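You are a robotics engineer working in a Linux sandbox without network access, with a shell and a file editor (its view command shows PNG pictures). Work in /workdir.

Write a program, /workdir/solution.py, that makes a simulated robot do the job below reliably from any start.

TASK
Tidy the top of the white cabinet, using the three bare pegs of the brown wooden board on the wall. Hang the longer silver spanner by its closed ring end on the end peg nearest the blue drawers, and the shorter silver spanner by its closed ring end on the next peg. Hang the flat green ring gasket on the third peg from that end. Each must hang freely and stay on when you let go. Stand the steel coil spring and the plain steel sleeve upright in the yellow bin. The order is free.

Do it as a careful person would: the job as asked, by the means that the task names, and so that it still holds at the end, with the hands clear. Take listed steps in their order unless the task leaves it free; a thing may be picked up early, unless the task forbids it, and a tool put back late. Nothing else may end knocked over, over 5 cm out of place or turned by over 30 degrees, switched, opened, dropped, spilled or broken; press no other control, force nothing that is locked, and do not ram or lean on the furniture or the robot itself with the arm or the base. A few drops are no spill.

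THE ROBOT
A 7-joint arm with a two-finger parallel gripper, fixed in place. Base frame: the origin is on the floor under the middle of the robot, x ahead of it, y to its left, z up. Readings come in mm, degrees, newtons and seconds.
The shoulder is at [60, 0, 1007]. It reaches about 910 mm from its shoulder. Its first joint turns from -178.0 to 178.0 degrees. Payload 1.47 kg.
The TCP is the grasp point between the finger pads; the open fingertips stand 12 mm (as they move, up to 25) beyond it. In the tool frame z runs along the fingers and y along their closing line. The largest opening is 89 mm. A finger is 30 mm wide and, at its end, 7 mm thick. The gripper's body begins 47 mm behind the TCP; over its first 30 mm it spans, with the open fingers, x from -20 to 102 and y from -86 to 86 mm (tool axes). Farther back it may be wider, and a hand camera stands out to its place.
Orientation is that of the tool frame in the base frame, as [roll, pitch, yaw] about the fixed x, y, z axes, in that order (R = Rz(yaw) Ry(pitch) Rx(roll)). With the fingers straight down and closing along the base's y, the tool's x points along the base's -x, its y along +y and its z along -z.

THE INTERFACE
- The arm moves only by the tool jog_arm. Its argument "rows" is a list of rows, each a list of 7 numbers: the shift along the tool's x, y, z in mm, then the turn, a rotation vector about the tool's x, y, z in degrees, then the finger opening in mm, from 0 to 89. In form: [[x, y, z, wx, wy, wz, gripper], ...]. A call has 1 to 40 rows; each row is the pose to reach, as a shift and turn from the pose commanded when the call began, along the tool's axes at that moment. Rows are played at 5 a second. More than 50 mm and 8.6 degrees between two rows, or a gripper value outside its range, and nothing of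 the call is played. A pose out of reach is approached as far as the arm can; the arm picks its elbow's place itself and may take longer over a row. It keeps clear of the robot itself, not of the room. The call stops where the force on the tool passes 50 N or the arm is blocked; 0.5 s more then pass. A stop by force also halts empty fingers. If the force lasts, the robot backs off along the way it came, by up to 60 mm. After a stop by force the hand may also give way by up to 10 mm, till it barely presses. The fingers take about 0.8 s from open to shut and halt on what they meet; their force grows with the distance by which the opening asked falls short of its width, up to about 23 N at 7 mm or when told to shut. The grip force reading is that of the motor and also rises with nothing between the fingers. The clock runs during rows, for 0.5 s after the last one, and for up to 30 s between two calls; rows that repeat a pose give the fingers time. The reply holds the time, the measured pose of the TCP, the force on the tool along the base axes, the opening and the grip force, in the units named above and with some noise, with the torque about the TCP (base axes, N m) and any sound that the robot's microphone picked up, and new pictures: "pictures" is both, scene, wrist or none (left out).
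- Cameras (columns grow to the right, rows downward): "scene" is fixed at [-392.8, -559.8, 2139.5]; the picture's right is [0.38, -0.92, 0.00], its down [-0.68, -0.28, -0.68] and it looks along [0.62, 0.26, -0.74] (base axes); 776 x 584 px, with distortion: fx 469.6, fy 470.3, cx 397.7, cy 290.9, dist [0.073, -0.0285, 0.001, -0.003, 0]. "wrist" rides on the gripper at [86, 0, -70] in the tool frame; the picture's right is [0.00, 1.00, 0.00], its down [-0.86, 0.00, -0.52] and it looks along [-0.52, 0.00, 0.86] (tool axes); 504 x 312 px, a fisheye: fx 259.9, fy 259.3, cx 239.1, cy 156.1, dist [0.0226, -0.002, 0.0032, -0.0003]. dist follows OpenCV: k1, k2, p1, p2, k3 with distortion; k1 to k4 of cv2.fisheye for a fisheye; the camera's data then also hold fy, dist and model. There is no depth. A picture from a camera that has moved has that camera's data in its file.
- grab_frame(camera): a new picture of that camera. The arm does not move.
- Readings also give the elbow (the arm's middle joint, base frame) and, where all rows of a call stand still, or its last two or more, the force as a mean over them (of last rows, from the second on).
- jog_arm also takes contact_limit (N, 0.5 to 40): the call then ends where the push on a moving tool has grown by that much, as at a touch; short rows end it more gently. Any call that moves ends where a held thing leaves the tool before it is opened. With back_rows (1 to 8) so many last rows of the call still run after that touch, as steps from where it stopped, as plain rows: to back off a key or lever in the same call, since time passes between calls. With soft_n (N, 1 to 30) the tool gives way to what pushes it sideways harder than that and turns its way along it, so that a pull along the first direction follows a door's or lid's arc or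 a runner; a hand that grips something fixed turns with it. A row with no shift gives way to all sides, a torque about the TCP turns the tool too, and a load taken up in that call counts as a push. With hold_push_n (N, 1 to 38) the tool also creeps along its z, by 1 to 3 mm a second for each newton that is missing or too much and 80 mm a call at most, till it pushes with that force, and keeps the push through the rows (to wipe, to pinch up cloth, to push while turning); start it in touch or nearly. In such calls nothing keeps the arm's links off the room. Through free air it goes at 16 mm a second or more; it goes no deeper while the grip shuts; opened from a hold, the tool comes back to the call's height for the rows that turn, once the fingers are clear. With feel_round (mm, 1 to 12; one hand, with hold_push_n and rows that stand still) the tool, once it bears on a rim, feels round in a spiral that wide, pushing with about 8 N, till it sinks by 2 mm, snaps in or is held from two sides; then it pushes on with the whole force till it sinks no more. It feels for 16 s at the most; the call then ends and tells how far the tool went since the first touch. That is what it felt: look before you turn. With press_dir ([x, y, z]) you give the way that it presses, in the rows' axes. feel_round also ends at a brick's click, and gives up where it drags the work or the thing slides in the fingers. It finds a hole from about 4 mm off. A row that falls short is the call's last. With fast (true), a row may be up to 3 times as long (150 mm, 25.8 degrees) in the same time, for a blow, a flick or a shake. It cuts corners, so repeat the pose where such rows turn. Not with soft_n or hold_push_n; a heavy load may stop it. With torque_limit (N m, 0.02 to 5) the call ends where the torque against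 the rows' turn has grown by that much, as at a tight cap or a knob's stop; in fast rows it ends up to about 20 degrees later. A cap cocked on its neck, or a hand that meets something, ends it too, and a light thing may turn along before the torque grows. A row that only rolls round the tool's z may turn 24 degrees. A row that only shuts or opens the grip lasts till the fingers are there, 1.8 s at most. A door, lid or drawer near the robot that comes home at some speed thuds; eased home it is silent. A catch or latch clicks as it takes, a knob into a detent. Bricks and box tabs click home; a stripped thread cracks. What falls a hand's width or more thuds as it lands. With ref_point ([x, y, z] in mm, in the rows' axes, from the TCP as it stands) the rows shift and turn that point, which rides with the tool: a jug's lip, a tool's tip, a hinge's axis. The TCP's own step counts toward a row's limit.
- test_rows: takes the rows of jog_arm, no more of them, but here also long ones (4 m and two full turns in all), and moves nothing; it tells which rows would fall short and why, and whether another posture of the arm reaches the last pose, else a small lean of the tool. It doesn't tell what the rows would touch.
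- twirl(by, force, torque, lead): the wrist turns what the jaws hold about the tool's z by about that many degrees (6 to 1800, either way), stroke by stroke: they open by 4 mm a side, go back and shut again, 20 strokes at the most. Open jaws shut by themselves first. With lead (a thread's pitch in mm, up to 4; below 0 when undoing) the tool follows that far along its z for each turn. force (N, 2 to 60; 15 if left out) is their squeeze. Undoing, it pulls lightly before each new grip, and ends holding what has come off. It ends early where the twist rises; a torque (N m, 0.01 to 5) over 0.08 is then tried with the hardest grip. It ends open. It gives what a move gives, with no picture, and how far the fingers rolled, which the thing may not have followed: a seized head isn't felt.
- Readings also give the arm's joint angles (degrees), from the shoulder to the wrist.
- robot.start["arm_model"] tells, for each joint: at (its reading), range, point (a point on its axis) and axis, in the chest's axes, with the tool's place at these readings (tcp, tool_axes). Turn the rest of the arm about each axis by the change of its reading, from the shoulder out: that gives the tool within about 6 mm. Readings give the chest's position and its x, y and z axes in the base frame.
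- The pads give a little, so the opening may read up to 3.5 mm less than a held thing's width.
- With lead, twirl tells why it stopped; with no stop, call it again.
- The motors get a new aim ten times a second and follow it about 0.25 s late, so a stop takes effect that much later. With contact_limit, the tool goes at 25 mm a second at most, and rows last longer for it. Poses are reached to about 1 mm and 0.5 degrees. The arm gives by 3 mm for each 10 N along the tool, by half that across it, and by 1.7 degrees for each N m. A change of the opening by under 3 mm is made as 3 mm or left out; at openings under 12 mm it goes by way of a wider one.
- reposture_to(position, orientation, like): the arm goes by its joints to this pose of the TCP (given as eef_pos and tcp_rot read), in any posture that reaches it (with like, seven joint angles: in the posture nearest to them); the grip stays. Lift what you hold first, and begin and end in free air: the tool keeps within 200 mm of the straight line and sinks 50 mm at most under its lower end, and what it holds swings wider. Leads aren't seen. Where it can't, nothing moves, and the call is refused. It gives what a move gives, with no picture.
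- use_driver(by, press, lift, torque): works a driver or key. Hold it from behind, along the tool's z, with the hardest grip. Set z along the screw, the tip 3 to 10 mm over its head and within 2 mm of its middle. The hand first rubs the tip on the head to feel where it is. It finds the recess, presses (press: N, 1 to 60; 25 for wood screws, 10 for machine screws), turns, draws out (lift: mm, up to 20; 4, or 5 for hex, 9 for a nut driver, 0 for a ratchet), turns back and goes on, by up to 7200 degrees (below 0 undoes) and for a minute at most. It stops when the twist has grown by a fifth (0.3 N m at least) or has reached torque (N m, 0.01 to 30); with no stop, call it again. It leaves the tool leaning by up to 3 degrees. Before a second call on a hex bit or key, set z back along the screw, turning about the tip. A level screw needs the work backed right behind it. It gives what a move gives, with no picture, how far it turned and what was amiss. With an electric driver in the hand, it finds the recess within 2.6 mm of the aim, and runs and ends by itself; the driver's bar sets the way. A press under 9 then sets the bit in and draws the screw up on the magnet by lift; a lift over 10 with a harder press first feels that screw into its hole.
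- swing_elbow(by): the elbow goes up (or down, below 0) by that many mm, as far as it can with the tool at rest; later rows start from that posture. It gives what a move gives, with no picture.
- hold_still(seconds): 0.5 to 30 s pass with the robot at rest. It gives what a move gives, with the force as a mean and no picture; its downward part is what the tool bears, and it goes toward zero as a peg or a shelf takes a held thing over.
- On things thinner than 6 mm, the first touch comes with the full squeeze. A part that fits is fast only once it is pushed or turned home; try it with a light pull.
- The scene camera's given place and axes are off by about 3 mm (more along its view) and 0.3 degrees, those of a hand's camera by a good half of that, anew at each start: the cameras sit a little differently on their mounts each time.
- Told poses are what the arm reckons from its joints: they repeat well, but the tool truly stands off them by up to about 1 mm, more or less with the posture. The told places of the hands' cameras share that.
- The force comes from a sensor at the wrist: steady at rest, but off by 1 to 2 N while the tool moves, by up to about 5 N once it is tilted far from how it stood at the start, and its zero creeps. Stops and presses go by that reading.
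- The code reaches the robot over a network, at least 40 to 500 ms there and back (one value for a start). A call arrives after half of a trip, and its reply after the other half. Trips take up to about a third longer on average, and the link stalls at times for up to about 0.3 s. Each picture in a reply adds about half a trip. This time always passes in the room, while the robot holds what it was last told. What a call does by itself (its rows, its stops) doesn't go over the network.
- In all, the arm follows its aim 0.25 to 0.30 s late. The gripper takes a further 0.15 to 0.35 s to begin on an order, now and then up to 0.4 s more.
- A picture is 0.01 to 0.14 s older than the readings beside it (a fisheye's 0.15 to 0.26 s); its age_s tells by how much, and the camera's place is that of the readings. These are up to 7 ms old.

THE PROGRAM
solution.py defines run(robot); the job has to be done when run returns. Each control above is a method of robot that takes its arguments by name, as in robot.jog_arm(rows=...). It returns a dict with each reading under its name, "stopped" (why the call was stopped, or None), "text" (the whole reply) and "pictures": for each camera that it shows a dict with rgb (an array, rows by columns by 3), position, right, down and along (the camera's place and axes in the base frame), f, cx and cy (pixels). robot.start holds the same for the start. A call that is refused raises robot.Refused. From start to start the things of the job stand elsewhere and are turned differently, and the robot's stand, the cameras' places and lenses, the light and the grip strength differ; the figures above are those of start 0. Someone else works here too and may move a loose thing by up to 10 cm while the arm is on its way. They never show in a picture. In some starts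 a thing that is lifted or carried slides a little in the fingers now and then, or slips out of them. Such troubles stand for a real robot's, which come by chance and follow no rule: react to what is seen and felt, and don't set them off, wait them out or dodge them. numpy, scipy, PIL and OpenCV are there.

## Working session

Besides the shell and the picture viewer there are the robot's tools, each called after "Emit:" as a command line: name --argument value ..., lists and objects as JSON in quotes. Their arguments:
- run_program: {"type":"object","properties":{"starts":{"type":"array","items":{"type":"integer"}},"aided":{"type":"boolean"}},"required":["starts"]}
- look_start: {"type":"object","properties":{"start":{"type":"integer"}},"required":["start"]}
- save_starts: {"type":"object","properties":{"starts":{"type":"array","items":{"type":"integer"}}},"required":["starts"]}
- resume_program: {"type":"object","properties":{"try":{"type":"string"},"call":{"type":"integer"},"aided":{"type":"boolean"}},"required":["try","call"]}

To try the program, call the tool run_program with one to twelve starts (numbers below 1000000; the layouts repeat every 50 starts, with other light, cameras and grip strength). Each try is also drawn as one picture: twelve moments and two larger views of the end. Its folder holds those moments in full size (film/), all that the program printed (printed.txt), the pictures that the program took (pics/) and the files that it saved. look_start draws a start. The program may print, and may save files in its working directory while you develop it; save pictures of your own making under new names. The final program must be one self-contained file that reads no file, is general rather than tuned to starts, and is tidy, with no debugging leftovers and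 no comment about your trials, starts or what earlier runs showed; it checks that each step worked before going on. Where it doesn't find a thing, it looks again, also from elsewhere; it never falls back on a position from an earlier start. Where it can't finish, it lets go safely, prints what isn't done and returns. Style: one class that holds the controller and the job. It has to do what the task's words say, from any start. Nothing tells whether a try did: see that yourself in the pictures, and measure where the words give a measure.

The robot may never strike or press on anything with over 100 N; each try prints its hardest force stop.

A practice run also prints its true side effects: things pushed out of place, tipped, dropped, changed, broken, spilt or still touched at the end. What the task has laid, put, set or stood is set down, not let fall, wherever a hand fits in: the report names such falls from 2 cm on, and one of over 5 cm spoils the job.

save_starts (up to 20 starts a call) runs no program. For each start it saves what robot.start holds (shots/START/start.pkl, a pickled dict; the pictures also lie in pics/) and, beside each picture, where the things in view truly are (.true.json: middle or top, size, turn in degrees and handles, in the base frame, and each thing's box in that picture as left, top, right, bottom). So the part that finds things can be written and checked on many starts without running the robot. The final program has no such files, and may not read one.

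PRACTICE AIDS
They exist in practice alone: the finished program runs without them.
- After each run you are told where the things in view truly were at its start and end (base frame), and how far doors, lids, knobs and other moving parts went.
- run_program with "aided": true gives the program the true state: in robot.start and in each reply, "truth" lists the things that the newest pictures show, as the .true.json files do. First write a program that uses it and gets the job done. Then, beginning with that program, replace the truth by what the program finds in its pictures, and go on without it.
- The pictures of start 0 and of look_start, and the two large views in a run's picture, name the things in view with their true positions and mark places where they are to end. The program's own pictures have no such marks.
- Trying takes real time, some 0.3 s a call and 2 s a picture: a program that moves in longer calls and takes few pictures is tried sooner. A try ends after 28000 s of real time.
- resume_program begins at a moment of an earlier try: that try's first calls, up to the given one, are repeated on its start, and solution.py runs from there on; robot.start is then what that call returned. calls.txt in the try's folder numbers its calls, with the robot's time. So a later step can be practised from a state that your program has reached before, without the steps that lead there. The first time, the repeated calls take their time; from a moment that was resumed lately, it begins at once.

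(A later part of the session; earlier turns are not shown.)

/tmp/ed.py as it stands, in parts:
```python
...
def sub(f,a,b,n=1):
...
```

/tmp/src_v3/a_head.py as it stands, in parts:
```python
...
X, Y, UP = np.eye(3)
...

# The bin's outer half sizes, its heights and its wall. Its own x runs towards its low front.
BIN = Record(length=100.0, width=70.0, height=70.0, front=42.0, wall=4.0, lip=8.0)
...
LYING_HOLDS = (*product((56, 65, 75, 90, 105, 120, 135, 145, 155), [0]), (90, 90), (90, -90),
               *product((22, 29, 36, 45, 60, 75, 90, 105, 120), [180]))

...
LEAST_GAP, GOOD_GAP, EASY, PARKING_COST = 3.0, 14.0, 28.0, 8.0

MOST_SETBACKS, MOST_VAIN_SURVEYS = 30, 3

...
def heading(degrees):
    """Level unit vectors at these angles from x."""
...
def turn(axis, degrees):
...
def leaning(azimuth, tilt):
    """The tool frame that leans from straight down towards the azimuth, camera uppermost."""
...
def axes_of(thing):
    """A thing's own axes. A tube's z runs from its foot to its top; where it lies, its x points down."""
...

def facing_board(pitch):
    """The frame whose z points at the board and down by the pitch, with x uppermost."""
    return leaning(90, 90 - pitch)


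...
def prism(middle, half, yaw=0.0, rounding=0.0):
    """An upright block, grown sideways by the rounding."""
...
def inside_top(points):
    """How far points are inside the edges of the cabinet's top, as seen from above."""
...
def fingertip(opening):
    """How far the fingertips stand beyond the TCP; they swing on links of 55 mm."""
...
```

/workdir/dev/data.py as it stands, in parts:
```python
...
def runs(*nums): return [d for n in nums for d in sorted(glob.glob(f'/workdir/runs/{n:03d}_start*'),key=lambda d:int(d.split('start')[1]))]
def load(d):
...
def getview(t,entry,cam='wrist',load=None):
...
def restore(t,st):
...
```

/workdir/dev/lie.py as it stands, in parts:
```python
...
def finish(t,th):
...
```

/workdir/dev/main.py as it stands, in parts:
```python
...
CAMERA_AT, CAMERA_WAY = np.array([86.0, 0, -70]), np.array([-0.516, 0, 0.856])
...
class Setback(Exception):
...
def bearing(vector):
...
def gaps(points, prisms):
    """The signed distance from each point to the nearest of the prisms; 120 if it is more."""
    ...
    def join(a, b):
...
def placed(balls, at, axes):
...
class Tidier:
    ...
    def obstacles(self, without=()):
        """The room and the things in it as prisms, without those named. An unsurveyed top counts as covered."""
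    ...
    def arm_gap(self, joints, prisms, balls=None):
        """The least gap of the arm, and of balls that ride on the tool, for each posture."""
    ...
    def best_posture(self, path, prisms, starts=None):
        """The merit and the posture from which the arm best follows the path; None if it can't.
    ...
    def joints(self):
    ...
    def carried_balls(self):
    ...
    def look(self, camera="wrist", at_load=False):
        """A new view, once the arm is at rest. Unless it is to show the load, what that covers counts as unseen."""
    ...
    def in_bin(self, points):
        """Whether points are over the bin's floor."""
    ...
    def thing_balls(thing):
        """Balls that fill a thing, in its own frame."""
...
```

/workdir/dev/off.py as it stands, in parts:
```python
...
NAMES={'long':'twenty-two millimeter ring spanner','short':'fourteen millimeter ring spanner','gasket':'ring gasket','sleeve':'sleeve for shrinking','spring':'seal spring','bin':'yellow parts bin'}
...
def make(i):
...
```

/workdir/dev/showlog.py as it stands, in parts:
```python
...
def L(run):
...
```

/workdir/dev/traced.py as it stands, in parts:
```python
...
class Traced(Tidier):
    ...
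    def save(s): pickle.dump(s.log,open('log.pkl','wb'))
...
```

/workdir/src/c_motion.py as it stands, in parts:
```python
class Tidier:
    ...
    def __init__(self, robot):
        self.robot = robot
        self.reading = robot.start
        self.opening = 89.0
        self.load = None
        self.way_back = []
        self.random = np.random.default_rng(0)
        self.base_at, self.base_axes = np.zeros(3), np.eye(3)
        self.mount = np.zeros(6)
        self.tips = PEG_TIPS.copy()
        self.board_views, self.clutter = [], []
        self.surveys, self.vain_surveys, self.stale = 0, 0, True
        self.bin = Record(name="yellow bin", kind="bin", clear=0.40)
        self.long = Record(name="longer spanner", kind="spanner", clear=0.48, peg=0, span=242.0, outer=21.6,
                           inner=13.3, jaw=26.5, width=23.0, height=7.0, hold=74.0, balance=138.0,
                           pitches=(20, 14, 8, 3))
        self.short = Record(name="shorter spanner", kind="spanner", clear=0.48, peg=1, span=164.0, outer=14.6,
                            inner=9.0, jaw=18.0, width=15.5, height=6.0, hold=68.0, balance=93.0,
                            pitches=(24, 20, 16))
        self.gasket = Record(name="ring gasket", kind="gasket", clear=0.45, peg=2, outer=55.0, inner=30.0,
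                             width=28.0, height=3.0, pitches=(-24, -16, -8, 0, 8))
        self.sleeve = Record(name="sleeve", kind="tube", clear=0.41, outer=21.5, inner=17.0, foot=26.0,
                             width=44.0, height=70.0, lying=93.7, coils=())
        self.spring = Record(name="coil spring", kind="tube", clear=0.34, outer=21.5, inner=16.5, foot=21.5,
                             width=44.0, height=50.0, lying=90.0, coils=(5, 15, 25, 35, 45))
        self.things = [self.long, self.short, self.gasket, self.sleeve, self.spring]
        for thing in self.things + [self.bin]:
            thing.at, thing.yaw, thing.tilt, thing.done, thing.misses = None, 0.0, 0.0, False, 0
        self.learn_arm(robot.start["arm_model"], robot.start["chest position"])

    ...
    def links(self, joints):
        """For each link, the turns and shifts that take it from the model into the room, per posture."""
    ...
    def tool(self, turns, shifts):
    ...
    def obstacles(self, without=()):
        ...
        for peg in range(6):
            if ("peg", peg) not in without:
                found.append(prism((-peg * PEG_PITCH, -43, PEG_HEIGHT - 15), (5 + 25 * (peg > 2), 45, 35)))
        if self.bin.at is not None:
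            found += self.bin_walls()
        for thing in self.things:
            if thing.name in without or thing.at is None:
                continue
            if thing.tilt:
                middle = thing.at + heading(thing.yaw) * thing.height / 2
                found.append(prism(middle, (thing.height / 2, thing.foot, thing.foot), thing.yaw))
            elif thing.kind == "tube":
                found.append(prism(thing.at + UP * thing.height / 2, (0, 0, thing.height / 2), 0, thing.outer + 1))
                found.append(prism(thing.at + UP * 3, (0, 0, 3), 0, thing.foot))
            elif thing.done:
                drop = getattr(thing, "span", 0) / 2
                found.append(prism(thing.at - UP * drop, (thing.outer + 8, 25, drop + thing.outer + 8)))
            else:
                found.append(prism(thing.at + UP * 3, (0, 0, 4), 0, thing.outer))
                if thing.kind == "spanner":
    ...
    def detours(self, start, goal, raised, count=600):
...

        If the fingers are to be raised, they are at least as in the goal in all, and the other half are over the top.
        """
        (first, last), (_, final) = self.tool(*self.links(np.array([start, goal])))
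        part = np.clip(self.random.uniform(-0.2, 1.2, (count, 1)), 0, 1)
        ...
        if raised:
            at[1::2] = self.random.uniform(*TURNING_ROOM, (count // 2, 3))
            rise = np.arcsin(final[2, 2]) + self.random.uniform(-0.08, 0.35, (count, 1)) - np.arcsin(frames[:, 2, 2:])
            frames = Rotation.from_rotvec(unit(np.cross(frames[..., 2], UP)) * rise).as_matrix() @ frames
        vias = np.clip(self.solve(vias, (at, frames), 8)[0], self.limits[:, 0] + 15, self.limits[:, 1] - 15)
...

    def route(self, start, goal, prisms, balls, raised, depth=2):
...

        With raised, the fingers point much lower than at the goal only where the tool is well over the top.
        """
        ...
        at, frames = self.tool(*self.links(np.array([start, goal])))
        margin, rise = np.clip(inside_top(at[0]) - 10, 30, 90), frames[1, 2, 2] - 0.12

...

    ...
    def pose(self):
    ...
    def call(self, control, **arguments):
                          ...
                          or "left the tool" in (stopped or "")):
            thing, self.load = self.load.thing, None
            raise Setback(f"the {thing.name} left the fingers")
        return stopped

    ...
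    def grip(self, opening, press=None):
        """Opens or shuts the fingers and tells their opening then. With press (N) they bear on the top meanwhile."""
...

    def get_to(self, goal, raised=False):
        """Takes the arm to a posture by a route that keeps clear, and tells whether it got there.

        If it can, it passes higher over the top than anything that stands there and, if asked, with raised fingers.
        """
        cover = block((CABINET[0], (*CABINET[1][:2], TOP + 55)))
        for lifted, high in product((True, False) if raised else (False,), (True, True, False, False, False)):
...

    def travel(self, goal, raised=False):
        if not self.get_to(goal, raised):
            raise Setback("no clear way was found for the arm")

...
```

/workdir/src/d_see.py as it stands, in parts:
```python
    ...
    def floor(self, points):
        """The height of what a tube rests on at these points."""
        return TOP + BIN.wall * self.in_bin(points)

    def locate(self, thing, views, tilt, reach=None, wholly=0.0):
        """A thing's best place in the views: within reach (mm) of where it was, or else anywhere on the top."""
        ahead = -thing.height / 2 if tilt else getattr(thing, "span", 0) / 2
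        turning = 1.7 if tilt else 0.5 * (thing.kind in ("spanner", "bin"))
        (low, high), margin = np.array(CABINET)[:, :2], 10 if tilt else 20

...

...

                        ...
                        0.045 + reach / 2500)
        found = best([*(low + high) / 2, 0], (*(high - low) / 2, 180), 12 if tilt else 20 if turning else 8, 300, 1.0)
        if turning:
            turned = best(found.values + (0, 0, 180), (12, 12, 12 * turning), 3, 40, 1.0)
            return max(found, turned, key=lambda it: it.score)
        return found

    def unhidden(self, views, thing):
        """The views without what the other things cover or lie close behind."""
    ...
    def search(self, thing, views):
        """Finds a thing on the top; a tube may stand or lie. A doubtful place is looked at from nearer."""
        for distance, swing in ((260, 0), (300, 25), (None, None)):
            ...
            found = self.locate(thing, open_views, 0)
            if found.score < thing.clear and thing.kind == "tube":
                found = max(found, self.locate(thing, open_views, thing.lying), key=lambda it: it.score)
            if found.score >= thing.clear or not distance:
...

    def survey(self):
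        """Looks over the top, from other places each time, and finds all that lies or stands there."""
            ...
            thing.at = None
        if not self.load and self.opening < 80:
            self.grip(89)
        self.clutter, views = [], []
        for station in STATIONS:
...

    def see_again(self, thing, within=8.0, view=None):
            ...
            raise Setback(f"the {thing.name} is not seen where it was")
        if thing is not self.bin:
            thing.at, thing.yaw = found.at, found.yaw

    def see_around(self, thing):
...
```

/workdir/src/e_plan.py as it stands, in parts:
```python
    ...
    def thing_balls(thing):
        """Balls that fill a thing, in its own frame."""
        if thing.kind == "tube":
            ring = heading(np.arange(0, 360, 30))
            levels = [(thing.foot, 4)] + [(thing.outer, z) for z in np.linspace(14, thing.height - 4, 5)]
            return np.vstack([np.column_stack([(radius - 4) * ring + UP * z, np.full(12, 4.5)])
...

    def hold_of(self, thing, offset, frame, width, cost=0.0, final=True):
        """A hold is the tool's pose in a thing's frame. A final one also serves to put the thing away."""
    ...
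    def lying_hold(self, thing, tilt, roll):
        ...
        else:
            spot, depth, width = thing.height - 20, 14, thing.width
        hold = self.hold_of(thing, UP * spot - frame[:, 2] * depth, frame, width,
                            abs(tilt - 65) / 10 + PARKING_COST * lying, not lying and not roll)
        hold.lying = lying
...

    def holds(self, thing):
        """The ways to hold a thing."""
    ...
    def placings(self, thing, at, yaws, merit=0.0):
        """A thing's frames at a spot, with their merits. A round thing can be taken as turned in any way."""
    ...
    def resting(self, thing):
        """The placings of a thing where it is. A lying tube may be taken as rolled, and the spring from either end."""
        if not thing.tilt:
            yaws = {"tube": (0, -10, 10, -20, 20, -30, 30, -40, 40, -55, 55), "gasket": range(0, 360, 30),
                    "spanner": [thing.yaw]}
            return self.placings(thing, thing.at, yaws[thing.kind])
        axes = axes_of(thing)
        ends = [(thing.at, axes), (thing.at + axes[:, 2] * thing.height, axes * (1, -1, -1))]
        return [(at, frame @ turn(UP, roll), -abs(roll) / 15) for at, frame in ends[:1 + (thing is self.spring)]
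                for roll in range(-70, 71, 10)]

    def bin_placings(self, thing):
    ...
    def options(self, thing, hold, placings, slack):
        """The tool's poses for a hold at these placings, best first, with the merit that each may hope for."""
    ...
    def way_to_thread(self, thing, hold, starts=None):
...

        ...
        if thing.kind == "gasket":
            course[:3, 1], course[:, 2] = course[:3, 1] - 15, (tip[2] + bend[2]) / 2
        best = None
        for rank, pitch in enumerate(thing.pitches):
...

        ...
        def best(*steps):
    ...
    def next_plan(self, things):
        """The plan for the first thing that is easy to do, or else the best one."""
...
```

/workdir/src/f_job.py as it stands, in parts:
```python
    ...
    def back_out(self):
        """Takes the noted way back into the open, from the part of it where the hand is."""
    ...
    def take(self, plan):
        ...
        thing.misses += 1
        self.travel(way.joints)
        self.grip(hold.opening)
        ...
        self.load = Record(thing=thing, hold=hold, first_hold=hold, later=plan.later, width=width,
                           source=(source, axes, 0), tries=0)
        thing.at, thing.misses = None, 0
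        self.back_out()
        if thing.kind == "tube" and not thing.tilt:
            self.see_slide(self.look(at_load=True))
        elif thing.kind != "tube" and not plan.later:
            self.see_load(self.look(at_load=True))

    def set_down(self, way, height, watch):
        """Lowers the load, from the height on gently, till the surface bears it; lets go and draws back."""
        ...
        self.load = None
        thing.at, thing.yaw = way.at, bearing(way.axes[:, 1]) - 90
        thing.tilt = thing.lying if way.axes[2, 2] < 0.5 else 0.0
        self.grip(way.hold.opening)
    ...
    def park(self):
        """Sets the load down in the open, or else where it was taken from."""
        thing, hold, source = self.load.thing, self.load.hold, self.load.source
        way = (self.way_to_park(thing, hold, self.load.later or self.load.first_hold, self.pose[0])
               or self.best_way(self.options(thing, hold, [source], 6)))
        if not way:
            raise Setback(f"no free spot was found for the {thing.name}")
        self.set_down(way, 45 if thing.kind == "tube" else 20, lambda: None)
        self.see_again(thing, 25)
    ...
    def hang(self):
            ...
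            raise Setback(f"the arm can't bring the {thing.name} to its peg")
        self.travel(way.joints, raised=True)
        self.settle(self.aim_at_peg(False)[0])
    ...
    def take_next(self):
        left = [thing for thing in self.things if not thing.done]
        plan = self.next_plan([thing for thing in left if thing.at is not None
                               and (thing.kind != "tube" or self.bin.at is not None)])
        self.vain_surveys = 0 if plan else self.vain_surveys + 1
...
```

```bash
cd /workdir; cp -r src /tmp/src_v4; python - <<'E'
exec(open('/tmp/ed.py').read())
# gasket course
sub('e_plan.py','''            course[:3, 1], course[:, 2] = course[:3, 1] - 15, (tip[2] + bend[2]) / 2
''','''            course = bend + GASKET_COURSE
''')
sub('a_head.py','''# The bin's outer half sizes''','''# Where the gasket's middle passes, from the peg's bend: level over the lip, then down to keep the fingers off it.
GASKET_COURSE = ((0, -58, 8), (0, -48, 8), (0, -37, 8), (0, 0, 4), (0, 12, -8), (0, 30, -14))

# The bin's outer half sizes''')
# raised routes, both ways
sub('c_motion.py','''        If the fingers are to be raised, they are at least as in the goal in all, and the other half are over the top.
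        """
        (first, last), (_, final) = self.tool(*self.links(np.array([start, goal])))''','''        If the fingers are to stay raised, they are so in all, and the other half are over the top.
        """
        (first, last), ends = self.tool(*self.links(np.array([start, goal])))''')
sub('c_motion.py','''            rise = np.arcsin(final[2, 2]) + self.random.uniform(-0.08, 0.35, (count, 1)) - np.arcsin(frames[:, 2, 2:])
''','''            rise = np.arcsin(ends[:, 2, 2].max()) - np.arcsin(frames[:, 2, 2:])
            rise += self.random.uniform(-0.08, 0.35, (count, 1))
''')
sub('c_motion.py','''        With raised, the fingers point much lower than at the goal only where the tool is well over the top.''',
'''        With raised, the fingers point much lower than at the higher end only where the tool is well over the top.''')
sub('c_motion.py','''        margin, rise = np.clip(inside_top(at[0]) - 10, 30, 90), frames[1, 2, 2] - 0.12''',
'''        margin, rise = np.clip(inside_top(at).max() - 10, 30, 90), frames[:, 2, 2].max() - 0.12''')
sub('c_motion.py','''    def get_to(self, goal, raised=False):
        """Takes the arm to a posture by a route that keeps clear, and tells whether it got there.

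        If it can, it passes higher over the top than anything that stands there and, if asked, with raised fingers.
        """
''','''    def get_to(self, goal):
        """Takes the arm to a posture by a route that keeps clear, and tells whether it got there.

        If it can, it passes higher over the top than anything that stands there. Between the top and the pegs,
        fingers on which something may hang are kept raised, so that it can't slide off them to the floor.
        """
        at, frames = self.tool(*self.links(np.array([self.joints, goal])))
        raised = (self.load or self.stale) and frames[:, 2, 2].max() > 0 and inside_top(at).max() > 0
''')
sub('c_motion.py','''    def travel(self, goal, raised=False):
        if not self.get_to(goal, raised):''','''    def travel(self, goal):
        if not self.get_to(goal):''')
sub('f_job.py','self.travel(way.joints, raised=True)','self.travel(way.joints)')
# ring round the fingers
sub('d_see.py','''        if not self.load and self.opening < 80:
            self.grip(89)
''','')
sub('f_job.py','''    def set_down(self, way, height, watch):''','''    def open_hand(self):
        """Opens the empty hand. A gasket that has slipped round both fingers stops them, and is then their load."""
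        width = self.grip(89)
        if width < 2 * self.gasket.inner and self.gasket.at is None:
            hold = self.hold_of(self.gasket, UP * fingertip(width), leaning(0, 0), width)
            hold.opening, self.stale = 0, False
            self.load = Record(thing=self.gasket, hold=hold, first_hold=hold, later=self.holds(self.gasket)[0],
                               width=width, sources=[], tries=0)

    def set_down(self, way, height, watch):''')
sub('f_job.py','source=(source, axes, 0), tries=0)','sources=[(source, axes, 0)], tries=0)')
sub('f_job.py','''        thing, hold, source = self.load.thing, self.load.hold, self.load.source
''','''        thing, hold = self.load.thing, self.load.hold
''')
sub('f_job.py','self.options(thing, hold, [source], 6)','self.options(thing, hold, self.load.sources, 6)')
sub('f_job.py','self.set_down(way, 45 if thing.kind == "tube" else 20, lambda: None)','self.set_down(way, 45, lambda: None)')
sub('f_job.py','''                self.back_out()
                if self.stale:
                    self.survey()''','''                self.back_out()
                if self.stale and not self.load:
                    self.open_hand()
                if self.stale:
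                    self.survey()''')
# inverted sleeve
sub('c_motion.py','''            if thing.tilt:
                middle = thing.at + heading(thing.yaw) * thing.height / 2
                found.append(prism(middle, (thing.height / 2, thing.foot, thing.foot), thing.yaw))
            elif thing.kind == "tube":
                found.append(prism(thing.at + UP * thing.height / 2, (0, 0, thing.height / 2), 0, thing.outer + 1))
                found.append(prism(thing.at + UP * 3, (0, 0, 3), 0, thing.foot))
''','''            axis = axes_of(thing)[:, 2]
            middle = thing.at + axis * thing.height / 2
            if lies(thing.tilt):
                found.append(prism(middle, (thing.height / 2, thing.foot, thing.foot), thing.yaw))
            elif thing.kind == "tube":
                found.append(prism(middle, (0, 0, thing.height / 2), 0, thing.outer + 1))
                found.append(prism(thing.at + axis * 3, (0, 0, 3), 0, thing.foot))
''')
sub('a_head.py','''def facing_board(pitch):''','''def lies(tilt):
    """Whether a tube with this tilt lies on its side; at 180 it stands on its head."""
    return 0 < tilt < 180


def facing_board(pitch):''')
sub('a_head.py','product((22, 29, 36, 45, 60, 75, 90, 105, 120), [180])','product((22, 29, 36, 45, 60, 75, 90, 105, 120, 130), [180])')
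sub('d_see.py','''        ahead = -thing.height / 2 if tilt else getattr(thing, "span", 0) / 2
        turning = 1.7 if tilt else 0.5 * (thing.kind in ("spanner", "bin"))
''','''        ahead = -thing.height / 2 if lies(tilt) else getattr(thing, "span", 0) / 2
        turning = 1.7 if lies(tilt) else 0.5 * (thing.kind in ("spanner", "bin"))
''')
sub('d_see.py','''            if thing.kind == "tube":
                middle[:, 2] = self.floor(middle) + thing.foot * bool(tilt)
''','''            if thing is not self.bin:
                middle[:, 2] = self.floor(middle) + (thing.foot if lies(tilt) else thing.height * bool(tilt))
''')
sub('d_see.py','''(*(high - low) / 2, 180), 12 if tilt else 20 if turning else 8, 300, 1.0)''','''(*(high - low) / 2, 180), 12 if lies(tilt) else 20 if turning else 8, 300, 1.0)''')
sub('d_see.py','The height of what a tube rests on','The height of what a thing rests on')
sub('d_see.py','''            if found.score < thing.clear and thing.kind == "tube":
''','''            if thing is self.sleeve and thing.fell_at is not None:
                found = max(found, self.locate(thing, open_views, 180), key=lambda it: it.score)
            if found.score < thing.clear and thing.kind == "tube":
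''')
sub('d_see.py','a tube may stand or lie.','a tube may stand, either way up, or lie.')
sub('c_motion.py','''            thing.at, thing.yaw, thing.tilt, thing.done, thing.misses = None, 0.0, 0.0, False, 0
''','''            thing.at, thing.yaw, thing.tilt = None, 0.0, 0.0
            thing.done, thing.misses, thing.fell_at = False, 0, None
''')
sub('c_motion.py','''            thing, self.load = self.load.thing, None
''','''            thing, self.load = self.load.thing, None
            thing.fell_at = self.pose[0]
''')
sub('e_plan.py','''        else:
            spot, depth, width = thing.height - 20, 14, thing.width
''','''        else:
            spot, depth, width = 26 if roll and tilt > 100 else thing.height - 20, 14, thing.width
''')
sub('e_plan.py','''        if not thing.tilt:
            yaws =''','''        if not lies(thing.tilt):
            yaws =''')
sub('e_plan.py','''            return self.placings(thing, thing.at, yaws[thing.kind])
''','''            return [(at, axes @ turn(X, thing.tilt), merit)
                    for at, axes, merit in self.placings(thing, thing.at, yaws[thing.kind])]
''')
# the spring's likely foot
sub('e_plan.py','''        ends = [(thing.at, axes), (thing.at + axes[:, 2] * thing.height, axes * (1, -1, -1))]
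        return [(at, frame @ turn(UP, roll), -abs(roll) / 15) for at, frame in ends[:1 + (thing is self.spring)]
                for roll in range(-70, 71, 10)]
''','''        ends = [(thing.at, axes, 0), (thing.at + axes[:, 2] * thing.height, axes * (1, -1, -1), -2 * PARKING_COST)]
        return [(at, frame @ turn(UP, roll), merit - abs(roll) / 15)
                for at, frame, merit in ends[:1 + (thing is self.spring)] for roll in range(-70, 71, 10)]
''')
sub('d_see.py','''            turned = best(found.values + (0, 0, 180), (12, 12, 12 * turning), 3, 40, 1.0)
''','''            turned = best(found.values + (0, 0, 180), (12, 12, 12 * turning), 3, 40, 1.0)
            if thing is self.spring and thing.fell_at is not None:
                return min(found, turned, key=lambda it: np.linalg.norm(it.at - thing.fell_at))
''')
sub('d_see.py','''        """A thing's best place in the views: within reach (mm) of where it was, or else anywhere on the top."""''',
'''        """A thing's best place in the views: within reach (mm) of where it was, or else anywhere on the top.

        The spring's ends look alike; where it has toppled, its foot is taken to be the end nearer to where it fell.
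        """''')
sub('f_job.py','''        plan = self.next_plan([thing for thing in left if thing.at is not None
''','''        plan = self.next_plan([thing for thing in left if thing.at is not None and thing.misses < MOST_MISSES
''')
sub('a_head.py','MOST_SETBACKS, MOST_VAIN_SURVEYS = 30, 3','MOST_SETBACKS, MOST_MISSES, MOST_VAIN_SURVEYS = 30, 7, 3')
E
python dev/off.py; cat dev/data.py; cat dev/t16.py | head -60; cat dev/two.sh
```

```text
import sys,glob,pickle; sys.path.insert(0,'/workdir/dev')
from off import *
from lib import room_of
from mont import mont
def runs(*nums): return [d for n in nums for d in sorted(glob.glob(f'/workdir/runs/{n:03d}_start*'),key=lambda d:int(d.split('start')[1]))]
def load(d):
    log=pickle.load(open(d+'/log.pkl','rb')); t=Tidier(Record(start=log[0][1])); set_room(t,*room_of(log[0][1]['truth'])); return t,log
def truths(t,r): return {k:true_pose(t,k,x) for k,n in NAMES.items() for x in r.get('truth',[]) if x['name']==n}
def getview(t,entry,cam='wrist',load=None):
    t.reading=entry[1]; t.load=load; return t.view(entry[1]['pictures'][cam])
def draw(t,view,outline,at,axes,s=2,im=None,col=(0,0,255),gain=1):
    if im is None:
        im=cv2.resize(np.clip(view.rgb[...,::-1]*float(gain),0,255).astype(np.uint8),None,fx=s,fy=s,interpolation=cv2.INTER_CUBIC)
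        m=cv2.resize((view.depth<1e5).astype(np.uint8),None,fx=s,fy=s,interpolation=cv2.INTER_NEAREST)
        cv2.drawContours(im,cv2.findContours(m,cv2.RETR_LIST,cv2.CHAIN_APPROX_SIMPLE)[0],-1,(255,128,0),1)
    eye,cam=t.camera(view)
    if axes is None: axes=UP
    if axes.ndim==1: axes=aim(axes,at-eye+1e-6)
    for look,sm in outline:
        P=at+sm[:,0]@axes.T; ok=(((P-eye)*(sm[:,2]@axes.T)).sum(1)<=0)&(((P-eye)*(sm[:,3]@axes.T)).sum(1)>=0)
        u,v=pixels(view,(P[ok]-eye)@cam)
        for a,b in zip(u,v):
            if abs(a)<2000 and abs(b)<2000: cv2.circle(im,(int(((a+.5)*s-.5)*16),int(((b+.5)*s-.5)*16)),16,col,-1,cv2.LINE_AA,4)
    return im
def restore(t,st):
    t.base_at,t.base_axes,t.mount,t.clutter=st['base_at'],st['base_axes'],st['mount'],st['clutter']; by={x.name:x for x in t.things+[t.bin]}
    for k,(a,y) in st['things'].items(): by[k].at,by[k].yaw=a,y
    for k,v in st.get('tilts',{}).items(): by[k].tilt=v; by[k].done=st['done'][k]
    return by
def pics(log,cam='wrist'): return [(i,e) for i,e in enumerate(log) if i and cam in e[1].get('pictures',{})]
def rectified(t,v,at,axes,xr,yr,z,s=5):
    xs=np.arange(*xr,1/s); ys=np.arange(*yr,1/s); P=np.stack(np.meshgrid(xs,ys,[z]),-1)[:,:,0]@axes.T+at; eye,cam=t.camera(v)
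    u,w=pixels(v,(P-eye)@cam); return cv2.remap(v.rgb[...,::-1].copy(),u.astype(np.float32),w.astype(np.float32),cv2.INTER_CUBIC)
import sys; sys.path.insert(0,'/workdir/dev')
from data import *
part=int(sys.argv[1]); only=sys.argv[2] if len(sys.argv)>2 else ''
for d in runs(19,20,21)[part::2]:
    t,log=load(d)
    for i,(tag,r,st) in enumerate(log):
        if tag.startswith('hang>travel') and not log[i-1][0].startswith('hang'):
            st=log[i-1][2]; by=restore(t,st); t.reading=log[i-1][1]; t.stale=False
            if only not in st['load'][0]: continue
            th=by[st['load'][0]]; hold=t.hold_of(th,st['load'][1],st['load'][2],th.width); t.load=Record(thing=th,hold=hold,width=th.width)
            t0=time.time(); way=t.way_to_thread(th,hold)
            if not way: print(d[-8:],th.name[:5],'NO WAY'); continue
            calls=[]; rt=[]
            def route(s,g,p,b,r,depth=2):
                if depth==2: calls.append(r)
                return Tidier.route(t,s,g,p,b,r,depth)
            t.route=route; t.sweep=lambda q: rt.append(q) or True; t.get_to(way.joints,True)
            s=f'{d[-4:]} {th.name[:5]} m {way.merit:.0f} p {-np.degrees(np.arcsin(way.path[2][1][2,2])):.0f} q {way.joints} n {len(calls)} {time.time()-t0:.0f}s'
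            if rt:
                q=np.array([t.joints]+rt); at,fr=t.tool(*t.links(q)); s+=f' len {np.abs(np.diff(q,axis=0)).max(1).sum():.0f} '+' '.join(f'{a}{np.degrees(np.arcsin(f[2,2])):.0f}' for a,f in zip(at[1:-1],fr[1:-1]))
            print(s,'' if rt and calls[-1] else 'NO RAISED ROUTE',flush=True)
export OMP_NUM_THREADS=1; cd /workdir; python dev/$1.py 0 $2 $3 > /tmp/a.txt 2>&1 & sleep 2; python dev/$1.py 1 $2 $3 > /tmp/b.txt 2>&1; wait; cat /tmp/a.txt /tmp/b.txt
```

```bash
cd /workdir; python - <<'E'
exec(open('/tmp/ed.py').read())
for f in ('c_motion.py','d_see.py'): sub(f,'fell_at','left_at',0)
sub('f_job.py','''        thing.at, thing.yaw = way.at, bearing(way.axes[:, 1]) - 90
''','''        thing.at, thing.left_at, thing.yaw = way.at, way.at, bearing(way.axes[:, 1]) - 90
''')
sub('d_see.py',"The spring's ends look alike; where it has toppled, its foot is taken to be the end nearer to where it fell.","The spring's ends look alike; if it lies, its foot is taken to be the one nearer to where it left the hand.")
E
cat > dev/t33.py <<'E'
import sys; sys.path.insert(0,'/workdir/dev')
from data import *
part=int(sys.argv[1])
for d in runs(21,22)[part::2]:
    t,log=load(d); groups=[]; cur=[]
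    for i,e in enumerate(log):
        if i and e[0].startswith('survey'):
            if e[0].startswith('survey>look_down>look') and e[1].get('pictures'): cur.append(i)
        elif cur: groups.append((cur,i)); cur=[]
    out=[]
    for g,end in groups[:14] if d.endswith('22_start26') else groups[:3]:
        st=log[end][2]; by=restore(t,st)
        if st['load']: continue
        tr=[x for i in g for x in log[i][1].get('truth',[]) if x['name']==NAMES['sleeve']]
        if not tr: continue
        views=t.unhidden([getview(t,log[i]) for i in g],t.sleeve)
        a,b=t.locate(t.sleeve,views,0),t.locate(t.sleeve,views,180)
        c=t.base_at+t.base_axes@np.array(tr[-1]['centre'])
        out.append(f"t{tr[-1]['tilt']} {a.score:.2f}/{b.score:.2f} e{np.linalg.norm((max(a,b,key=lambda i:i.score).at-c)[:2]):.0f}")
    print(d[-11:],' | '.join(out),flush=True); del log
E
timeout 560 bash dev/two.sh t33
```

```text
021_start23 t0 0.50/0.32 e1 | t0 0.51/0.32 e1
021_start25 t0 0.46/0.32 e1 | t0 0.48/0.33 e1 | t0 0.46/0.30 e1
021_start27 t0 0.46/0.34 e1
021_start29 t0 0.49/0.33 e0 | t0 0.49/0.33 e1
022_start13 t0 0.45/0.31 e0 | t0 0.47/0.32 e1 | t0 0.53/0.32 e1
022_start24 t0 0.46/0.32 e2 | t0 0.49/0.31 e1 | t0 0.52/0.42 e2
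022_start67 t0 0.54/0.35 e1 | t0 0.50/0.32 e1 | t0 0.48/0.31 e1
022_start71 t0 0.46/0.32 e1 | t0 0.56/0.45 e1
021_start24 t0 0.44/0.32 e1 | t0 0.47/0.33 e1 | t0 0.48/0.33 e1
021_start26 t0 0.46/0.33 e2 | t0 0.45/0.33 e2
021_start28 t0 0.49/0.34 e0
021_start66 t0 0.51/0.35 e2 | t0 0.46/0.34 e3
022_start23 t0 0.51/0.32 e1 | t0 0.48/0.44 e1
022_start26 t0 0.44/0.32 e1 | t0 0.44/0.33 e2 | t0 0.43/0.32 e2 | t0 0.45/0.34 e3 | t0 0.44/0.32 e2 | t0 0.45/0.33 e2 | t0 0.45/0.34 e2 | t0 0.46/0.34 e2 | t0 0.44/0.33 e2 | t0 0.43/0.32 e2 | t94 0.21/0.21 e22 | t180 0.33/0.54 e1
022_start69 t0 0.40/0.31 e2
022_start75 t0 0.46/0.33 e2
```

```bash
cd /workdir; cat dev/lie.py
```

```text
import sys; sys.path.insert(0,'/workdir/dev')
from off import *
part=int(sys.argv[1]); N=int(sys.argv[2]); rng=np.random.default_rng(100+part+int(sys.argv[3] if len(sys.argv)>3 else 0))
def tl(h): return f'{np.degrees(np.arccos(np.clip(-h.frame[2,2],-1,1))):.0f}'+('e' if abs(h.frame[2,1])>.5 else 'f' if h.frame[1,1]>0 else '')
def finish(t,th):
    s=''; worst=99
    for n in range(5):
        p=t.plan(th)
        if not p: return s+' NOPLAN',-99
        w=t.best_way(t.ways_to_take(th,p.hold)); s+=f' T{tl(p.hold)} {w.merit:.0f}'; worst=min(worst,w.merit)
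        if p.later:
            w=t.way_to_park(th,p.hold,p.later,w.path[0][0])
            if not w: return s+' NOPARK',-99
            th.at=w.at; th.yaw=bearing(w.axes[:,1])-90; th.tilt=th.lying if w.axes[2,2]<.5 else 0; s+=f' {"LAY" if th.tilt else "PARK"}{w.merit:.0f}|'
        else:
            w=t.best_way(t.options(th,p.hold,t.bin_placings(th),2)); return s+f'/{w.merit:.0f}',worst
    return s+' LOOP',-99
if __name__=='__main__':
  for k in range(N):
    i=rng.integers(30); t=make(i)
    for x in t.things[:3]: x.done=True; x.at=t.tips[x.peg]+(0,45,-20)
    th=(t.sleeve,t.spring)[rng.integers(2)]
    while True:
        c=np.array([rng.uniform(-160,349),rng.uniform(-1200,-600),TOP]); th.yaw=rng.uniform(-180,180); th.tilt=th.lying
        if rng.random()<.2: c[0]=372-th.foot*abs(np.sin(np.radians(th.yaw)))-th.height/2*abs(np.cos(np.radians(th.yaw)))
        c[2]=t.floor(c)+th.foot; th.at=c-heading(th.yaw)*th.height/2
        b=placed(t.thing_balls(th),th.at,axes_of(th))
        if (gaps(b[:,:3],t.obstacles([th.name,'top']))-b[:,3]).min()>-3: break
    t0=time.time(); y0=th.yaw; s,w=finish(t,th)
    print(f'{i:2d} {th.name[-6:]} x {c[0]:4.0f} y {c[1]:5.0f} yaw {y0:4.0f}','bin' if t.in_bin(c) else '   ',f'stand {t.base_at[:2]}',s,f'{time.time()-t0:.0f}s',flush=True)
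```

```bash
cd /workdir; cat > dev/inv.py <<'E'
import sys; sys.path.insert(0,'/workdir/dev')
from lie import *
for k in range(N):
    i=rng.integers(30); t=make(i)
    for x in t.things[:3]: x.done=True; x.at=t.tips[x.peg]+(0,45,-20)
    th=t.sleeve
    while True:
        c=np.array([rng.uniform(-160,280),rng.uniform(-1200,-620),TOP]); th.yaw=0; th.tilt=180
        c[2]=t.floor(c)+th.height; th.at=c
        b=placed(t.thing_balls(th),th.at,axes_of(th))
        if (gaps(b[:,:3],t.obstacles([th.name,'top']))-b[:,3]).min()>-3: break
    t0=time.time(); s,w=finish(t,th)
    print(f'{i:2d} x {c[0]:4.0f} y {c[1]:5.0f}','bin' if t.in_bin(c) else '   ',f'stand {t.base_at[:2]}',s,f'{time.time()-t0:.0f}s',flush=True)
E
timeout 560 bash dev/two.sh inv 10
```

```text
23 x -141 y  -635     stand [-525. -684.]  T155 21 LAY12| T75 38 PARK31| T45 28/28 11s
25 x  102 y  -742     stand [-475. -734.]  T105f 22 LAY22| T65 39 PARK30| T29 32/22 11s
27 x  272 y -1035     stand [-525. -584.]  T120f 20 LAY19| T65 39 PARK30| T22 36/31 6s
27 x  117 y  -863     stand [-525. -584.]  T120f 23 LAY19| T65 39 PARK30| T22 36/31 6s
17 x   76 y  -622     stand [-425. -684.]  T120f 23 LAY18| T65 38 PARK30| T22 36/35 9s
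17 x   61 y  -753     stand [-425. -684.]  T120f 23 LAY15| T65 39 PARK29| T22 35/35 7s
 4 x  279 y  -632     stand [-375. -434.]  T105f 24 LAY20| T56 29/4 7s
14 x   13 y -1013     stand [-475. -534.]  T105f 24 LAY18| T56 23/23 6s
24 x  192 y  -799     stand [-525. -584.]  T105f 25 LAY23| T56 29/33 4s
25 x   20 y  -974     stand [-475. -734.]  T105f 22 LAY19| T65 39 PARK31| T29 32/22 8s
 9 x   -2 y  -745     stand [-525. -684.]  T105f 24 LAY23| T65 39 PARK30| T45 30/20 9s
28 x  246 y  -696     stand [-525. -584.]  T105f 24 LAY22| T65 40 PARK30| T40 32/19 14s
 4 x  194 y  -805     stand [-375. -434.]  T105f 25 LAY23| T65 27/-1 10s
10 x   47 y -1182     stand [-575. -534.]  T105f 25 LAY19| T65 39 PARK29| T40 30/31 5s
22 x   -4 y  -822     stand [-525. -584.]  T105f 23 LAY19| T65 25/18 4s
26 x   -7 y  -906     stand [-525. -684.]  T105f 23 LAY22| T65 39 PARK31| T12 38/33 6s
 1 x -136 y -1055     stand [-576. -634.]  T130f 23 LAY17| T65 37 PARK31| T35 27/23 5s
11 x  210 y  -725     stand [-525. -684.]  T105f 25 LAY22| T65 26/9 10s
14 x   47 y  -637     stand [-475. -534.]  T105f 24 LAY23| T65 24/20 5s
20 x  210 y -1058     stand [-525. -584.]  T105f 24 LAY18| T56 38/30 5s
```

```bash
cd /workdir; cat > dev/inbin.py <<'E'
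import sys; sys.path.insert(0,'/workdir/dev')
from lie import *
def case(rng):
    i=rng.integers(30); t=make(i)
    for x in t.things[:3]: x.done=True; x.at=t.tips[x.peg]+(0,45,-20)
    th,other=((t.sleeve,t.spring),(t.spring,t.sleeve))[rng.integers(2)]; A=turn(UP,t.bin.yaw)
    if th is t.spring: other.at=t.bin.at+A@(rng.choice([-58,-30,30,58]),rng.choice([-28,0,28]),4); other.done=True
    def gap():
        b=placed(t.thing_balls(th),th.at,axes_of(th)); return (gaps(b[:,:3],t.obstacles([th.name,'top']))-b[:,3]).min()
    while True:
        c=t.bin.at+A@(rng.uniform(-75,75),rng.uniform(-45,45),4+th.foot); th.yaw=rng.uniform(-180,180); th.tilt=th.lying; th.at=c-heading(th.yaw)*th.height/2
        if gap()>-1: break
    if rng.random()<.7:
        w=heading(th.yaw+90)
        for _ in range(100):
            if gap()<0: break
            th.at=th.at+w*2
    c=th.at+heading(th.yaw)*th.height/2
    return i,t,th,(c-t.bin.at)@A,(th.yaw-t.bin.yaw+90)%180-90
if __name__=='__main__':
  for k in range(N):
    i,t,th,c,y=case(rng)
    t0=time.time(); s,w=finish(t,th)
    print(f'{i:2d} {th.name[-6:]} at {c[:2]} yaw {y:4.0f} bin {t.bin.at[:2]} d {np.linalg.norm((t.bin.at-t.base_at)[:2]):.0f}',s,f'{time.time()-t0:.0f}s',flush=True)
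E
timeout 560 bash dev/two.sh inbin 20
```

```text
23 spring at [22. 36.] yaw  -38 bin [ 211. -996.] d 800  T65 -4 PARK14| T29 28/27 3s
21 sleeve at [12.  9.] yaw   51 bin [   31. -1153.] d 799  T120 19 LAY20| T65 36 PARK30| T29 35/32 6s
 3 spring at [-16. -16.] yaw  -44 bin [   71. -1070.] d 769  T105 -7 LAY22| T65 40 PARK29| T12 37/37 3s
28 spring at [-15. -27.] yaw  -12 bin [ 211. -983.] d 837  NOPLAN 0s
24 sleeve at [-72.   1.] yaw  -84 bin [   43. -1167.] d 814  NOPLAN 1s
24 spring at [-1. 32.] yaw  -44 bin [   43. -1167.] d 814  NOPLAN 1s
 8 sleeve at [9. 7.] yaw  -12 bin [ 236. -967.] d 812  NOPLAN 1s
 4 sleeve at [ 14. -34.] yaw   25 bin [ 268. -989.] d 849  NOPLAN 3s
12 sleeve at [-30. -10.] yaw   -6 bin [   53. -1127.] d 799  NOPLAN 1s
 6 sleeve at [ 14. -31.] yaw  -19 bin [   66. -1109.] d 791  NOPLAN 1s
10 spring at [-46.   7.] yaw  -44 bin [  141. -1006.] d 858  NOPLAN 1s
28 sleeve at [-45.  34.] yaw   26 bin [ 211. -983.] d 837  NOPLAN 2s
 7 sleeve at [17. 23.] yaw    4 bin [   55. -1184.] d 766  NOPLAN 1s
20 sleeve at [69. 22.] yaw  -79 bin [   33. -1148.] d 793  NOPLAN 1s
23 spring at [61. 24.] yaw   51 bin [ 211. -996.] d 800  NOPLAN 1s
24 spring at [17.  3.] yaw  -60 bin [   43. -1167.] d 814  NOPLAN 1s
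 8 spring at [ 59. -11.] yaw   86 bin [ 236. -967.] d 812  NOPLAN 1s
 9 sleeve at [ 18. -28.] yaw   44 bin [ 245. -986.] d 828  NOPLAN 1s
23 sleeve at [-14.  25.] yaw  -45 bin [ 211. -996.] d 800  NOPLAN 1s
15 sleeve at [-18. -27.] yaw  -32 bin [   53. -1058.] d 781  NOPLAN 1s
 9 spring at [-22.  14.] yaw   26 bin [ 245. -986.] d 828  NOPLAN 1s
 1 sleeve at [48. 15.] yaw  -75 bin [   15. -1190.] d 811  NOPLAN 1s
13 spring at [37. 35.] yaw   56 bin [  114. -1095.] d 818  T60f -8 LAY20| T65 39 PARK29| T29 27/23 4s
 5 sleeve at [  2. -38.] yaw   15 bin [   27. -1185.] d 745  T90e 8 LAY23| T56 32/29 4s
 9 sleeve at [-70.  16.] yaw  -90 bin [ 245. -986.] d 828  NOPLAN 1s
 6 sleeve at [  4. -25.] yaw  -71 bin [   66. -1109.] d 791  T105 8 LAY21| T75 38 PARK31| T29 32/29 7s
15 spring at [ 16. -36.] yaw   64 bin [   53. -1058.] d 781  NOPLAN 1s
 8 sleeve at [ -6. -25.] yaw  -56 bin [ 236. -967.] d 812  NOPLAN 1s
15 sleeve at [ 54. -29.] yaw   33 bin [   53. -1058.] d 781  NOPLAN 1s
26 sleeve at [63. -1.] yaw   73 bin [   58. -1044.] d 685  NOPLAN 1s
19 sleeve at [ 23. -36.] yaw    3 bin [ 249. -992.] d 769  NOPLAN 4s
 5 sleeve at [65. -1.] yaw   78 bin [   27. -1185.] d 745  NOPLAN 1s
27 sleeve at [ 41. -27.] yaw   73 bin [   48. -1108.] d 777  NOPLAN 1s
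17 sleeve at [-31. -13.] yaw  -66 bin [   74. -1172.] d 698  NOPLAN 1s
25 sleeve at [-41.  -6.] yaw   36 bin [  191. -1016.] d 723  NOPLAN 2s
21 spring at [64. -8.] yaw  -40 bin [   31. -1153.] d 799  NOPLAN 1s
14 spring at [-52. -45.] yaw   -3 bin [ 255. -813.] d 782  NOPLAN 1s
25 sleeve at [-67.   2.] yaw   84 bin [  191. -1016.] d 723  NOPLAN 1s
28 spring at [ 70. -20.] yaw   70 bin [ 211. -983.] d 837  NOPLAN 1s
 7 sleeve at [-51.  21.] yaw   68 bin [   55. -1184.] d 766  NOPLAN 1s
```

```bash
cd /workdir; ls runs/022_start23; sed -n 190,198p runs/022_start23/calls.txt; grep -E "^19[0-8] " runs/022_start23/calls.log | cut -c1-120; cat > dev/peek.py <<'E'
import sys; sys.path.insert(0,'/workdir/dev')
from traced import *
from data import restore
from showlog import L
def run(robot):
    s=Traced(robot) if 'arm_model' in robot.start else None
    log=L('22_23')
    if s is None:
        robot.start['arm_model']=log[0][1]['arm_model']; s=Traced(robot)
    restore(s,log[196][2]); s.stale=False; del log
    th=s.spring; c=th.at+heading(th.yaw)*25
    try:
        for d,az,tilt in ((150,th.yaw+90,30),(150,th.yaw+90,55),(150,th.yaw+90,5),(150,th.yaw+180,30),(150,th.yaw,30),(150,th.yaw+45,40),(150,th.yaw+135,40),(150,th.yaw-90,25)):
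            fr=leaning(az,tilt); pose=c-fr@(CAMERA_AT+CAMERA_WAY*d),fr
            p=s.best_posture([pose],s.obstacles()); g=s.arm_gap(p.joints[None],s.obstacles(),s.carried_balls())[0] if p else -1
            print(az,tilt,g)
            if g>5 and s.get_to(p.joints): s.look()
    finally: s.save()
E
cat > solution.py <<'E'
import sys; sys.path.insert(0,'/workdir/dev')
from peek import run
E
python - <<'E'
import sys; sys.path.insert(0,'/workdir/dev')
from showlog import L
log=L('22_23'); print(log[196][1].keys())
E
```

```text
calls.log
calls.txt
film
film.png
log.pkl
pics
printed.txt
solution.py
190 307.3 s grab_frame
191 309.4 s reposture_to
192 310.5 s hold_still
193 310.6 s grab_frame
194 329.3 s reposture_to
195 331.5 s jog_arm
196 332.6 s hold_still
197 332.7 s grab_frame
198 335.9 s jog_arm
191 survey>look_down>look ['wrist']
192 survey>look_down>face>get_to>sweep rep 0 t 309.4 at [ -69.2 -960.7 1168.5] q [-84 -17  -1 118  11  43 -18] F [-0.7, 
194 survey>look_down>look ['wrist']
195 take>travel>get_to>sweep rep 0 t 329.3 at [  -44.1 -1024.5  1033.8] q [-81  16   4  90 -27  71 -93] F [-1.1, 1.2, -0
196 take>grip jog 4 t 331.5 at [  -44.3 -1024.5  1033.8] q [-81  16   4  90 -27  71 -93] F [-1.1, 1.1, -0.3] w 60.0   re
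198 take>see_around>look ['wrist']
dict_keys(['stopped', 'text', 'time', 'eef_pos', 'tcp_rot', 'force', 'mean force', 'wrist_torque', 'gripper_width', 'finger_force', 'joint angles', 'elbow', "joints allow a turn about the tool's z of", 'chest position', 'chest axes', 'truth', 'pictures'])
```

Emit:
resume_program --try "022_start23" --call 196 --aided true

```text
start 23: the program ran to its end; ended at 383 s after 37 calls; force stops 0; side effects: spring tipped; picture: runs/023_start23/film.png
truly, at the start (base frame, mm): twenty-two millimeter ring spanner middle [428.0, -340.0, 903.0], turned -45.0 degrees; seal ring board sixth peg top [827.0, 84.0, 1404.0], turned -135.0 degrees; fourteen millimeter ring spanner middle [323.0, -425.0, 903.0], turned 136.0 degrees; seal ring board fifth peg top [735.0, 176.0, 1404.0], turned -135.0 degrees; ring gasket middle [166.0, -426.0, 901.0], turned -67.0 degrees; seal ring board fourth peg top [643.0, 268.0, 1404.0], turned -135.0 degrees; seal spring middle [140.0, -570.0, 925.0], turned -77.0 degrees; yellow parts bin middle [303.0, -744.0, 935.0], turned -129.0 degrees; sleeve for shrinking middle [313.0, -545.0, 935.0], turned 0.0 degrees; o-ring middle [552.0, 361.0, 1379.0], turned 135.0 degrees
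truly, at the end (base frame, mm): twenty-two millimeter ring spanner middle [826.0, 84.0, 1266.0], turned 137.0 degrees; seal ring board sixth peg top [827.0, 84.0, 1404.0], turned -135.0 degrees; fourteen millimeter ring spanner middle [736.0, 177.0, 1311.0], turned -1.0 degrees; seal ring board fifth peg top [735.0, 176.0, 1404.0], turned -135.0 degrees; ring gasket middle [640.0, 266.0, 1374.0], turned -46.0 degrees; seal ring board fourth peg top [643.0, 268.0, 1404.0], turned -135.0 degrees; seal spring middle [141.0, -515.0, 922.0], turned 2.0 degrees; yellow parts bin middle [303.0, -744.0, 935.0], turned -129.0 degrees; sleeve for shrinking middle [345.0, -779.0, 939.0], turned 5.0 degrees; stubby screwdriver middle [-34.0, -628.0, 916.0], turned -135.0 degrees; seal parts cabinet carbon rings drawer middle [190.0, -544.0, 794.0], slid to 0.0 (shut 0.0, open 396.0); seal parts cabinet o-rings drawer middle [190.0, -544.0, 663.0], slid to 0.0 (shut 0.0, open 396.0); packing foam middle [184.0, -919.0, 913.0]; o-ring drawer bank number thirty-four drawer middle [287.0, -750.0, 1251.0], slid to 0.0 (shut 0.0, open 158.0); o-ring drawer bank number thirty-five drawer middle [177.0, -859.0, 1251.0], slid to 0.0 (shut 0.0, open 158.0)
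truly, parts that move: o-ring drawer bank number thirty-one drawer slides from 0 (shut) to 158 (open) mm: 0 at the start, 0 to 0 on the way, 0 at the end; o-ring drawer bank number thirty-two drawer slides from 0 (shut) to 158 (open) mm: 0 at the start, 0 to 0 on the way, 0 at the end; o-ring drawer bank number twenty-five drawer slides from 0 (shut) to 158 (open) mm: 0 at the start, 0 to 0 on the way, 0 at the end; o-ring drawer bank number twenty-six drawer slides from 0 (shut) to 158 (open) mm: 0 at the start, 0 to 0 on the way, 0 at the end; o-ring drawer bank number nineteen drawer slides from 0 (shut) to 158 (open) mm: 0 at the start, 0 to 0 on the way, 0 at the end; o-ring drawer bank number twenty drawer slides from 0 (shut) to 158 (open) mm: 0 at the start, 0 to 0 on the way, 0 at the end; o-ring drawer bank number thirty-three drawer slides from 0 (shut) to 158 (open) mm: 0 at the start, 0 to 0 on the way, 0 at the end; o-ring drawer bank number twenty-seven drawer slides from 0 (shut) to 158 (open) mm: 0 at the start, 0 to 0 on the way, 0 at the end
-20.924999999999997 30 10.577108383178711
-20.924999999999997 55 10.311866760253906
-20.924999999999997 5 15.760841369628906
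69.075 30 11.78343677520752
-110.925 30 11.78344440460205
-65.925 40 15.80947494506836
24.075000000000003 40 8.511451721191406
-200.925 25 -1
```

```bash
cd /workdir; python dev/showlog.py 23 0 100
```

```text
(no output)
```

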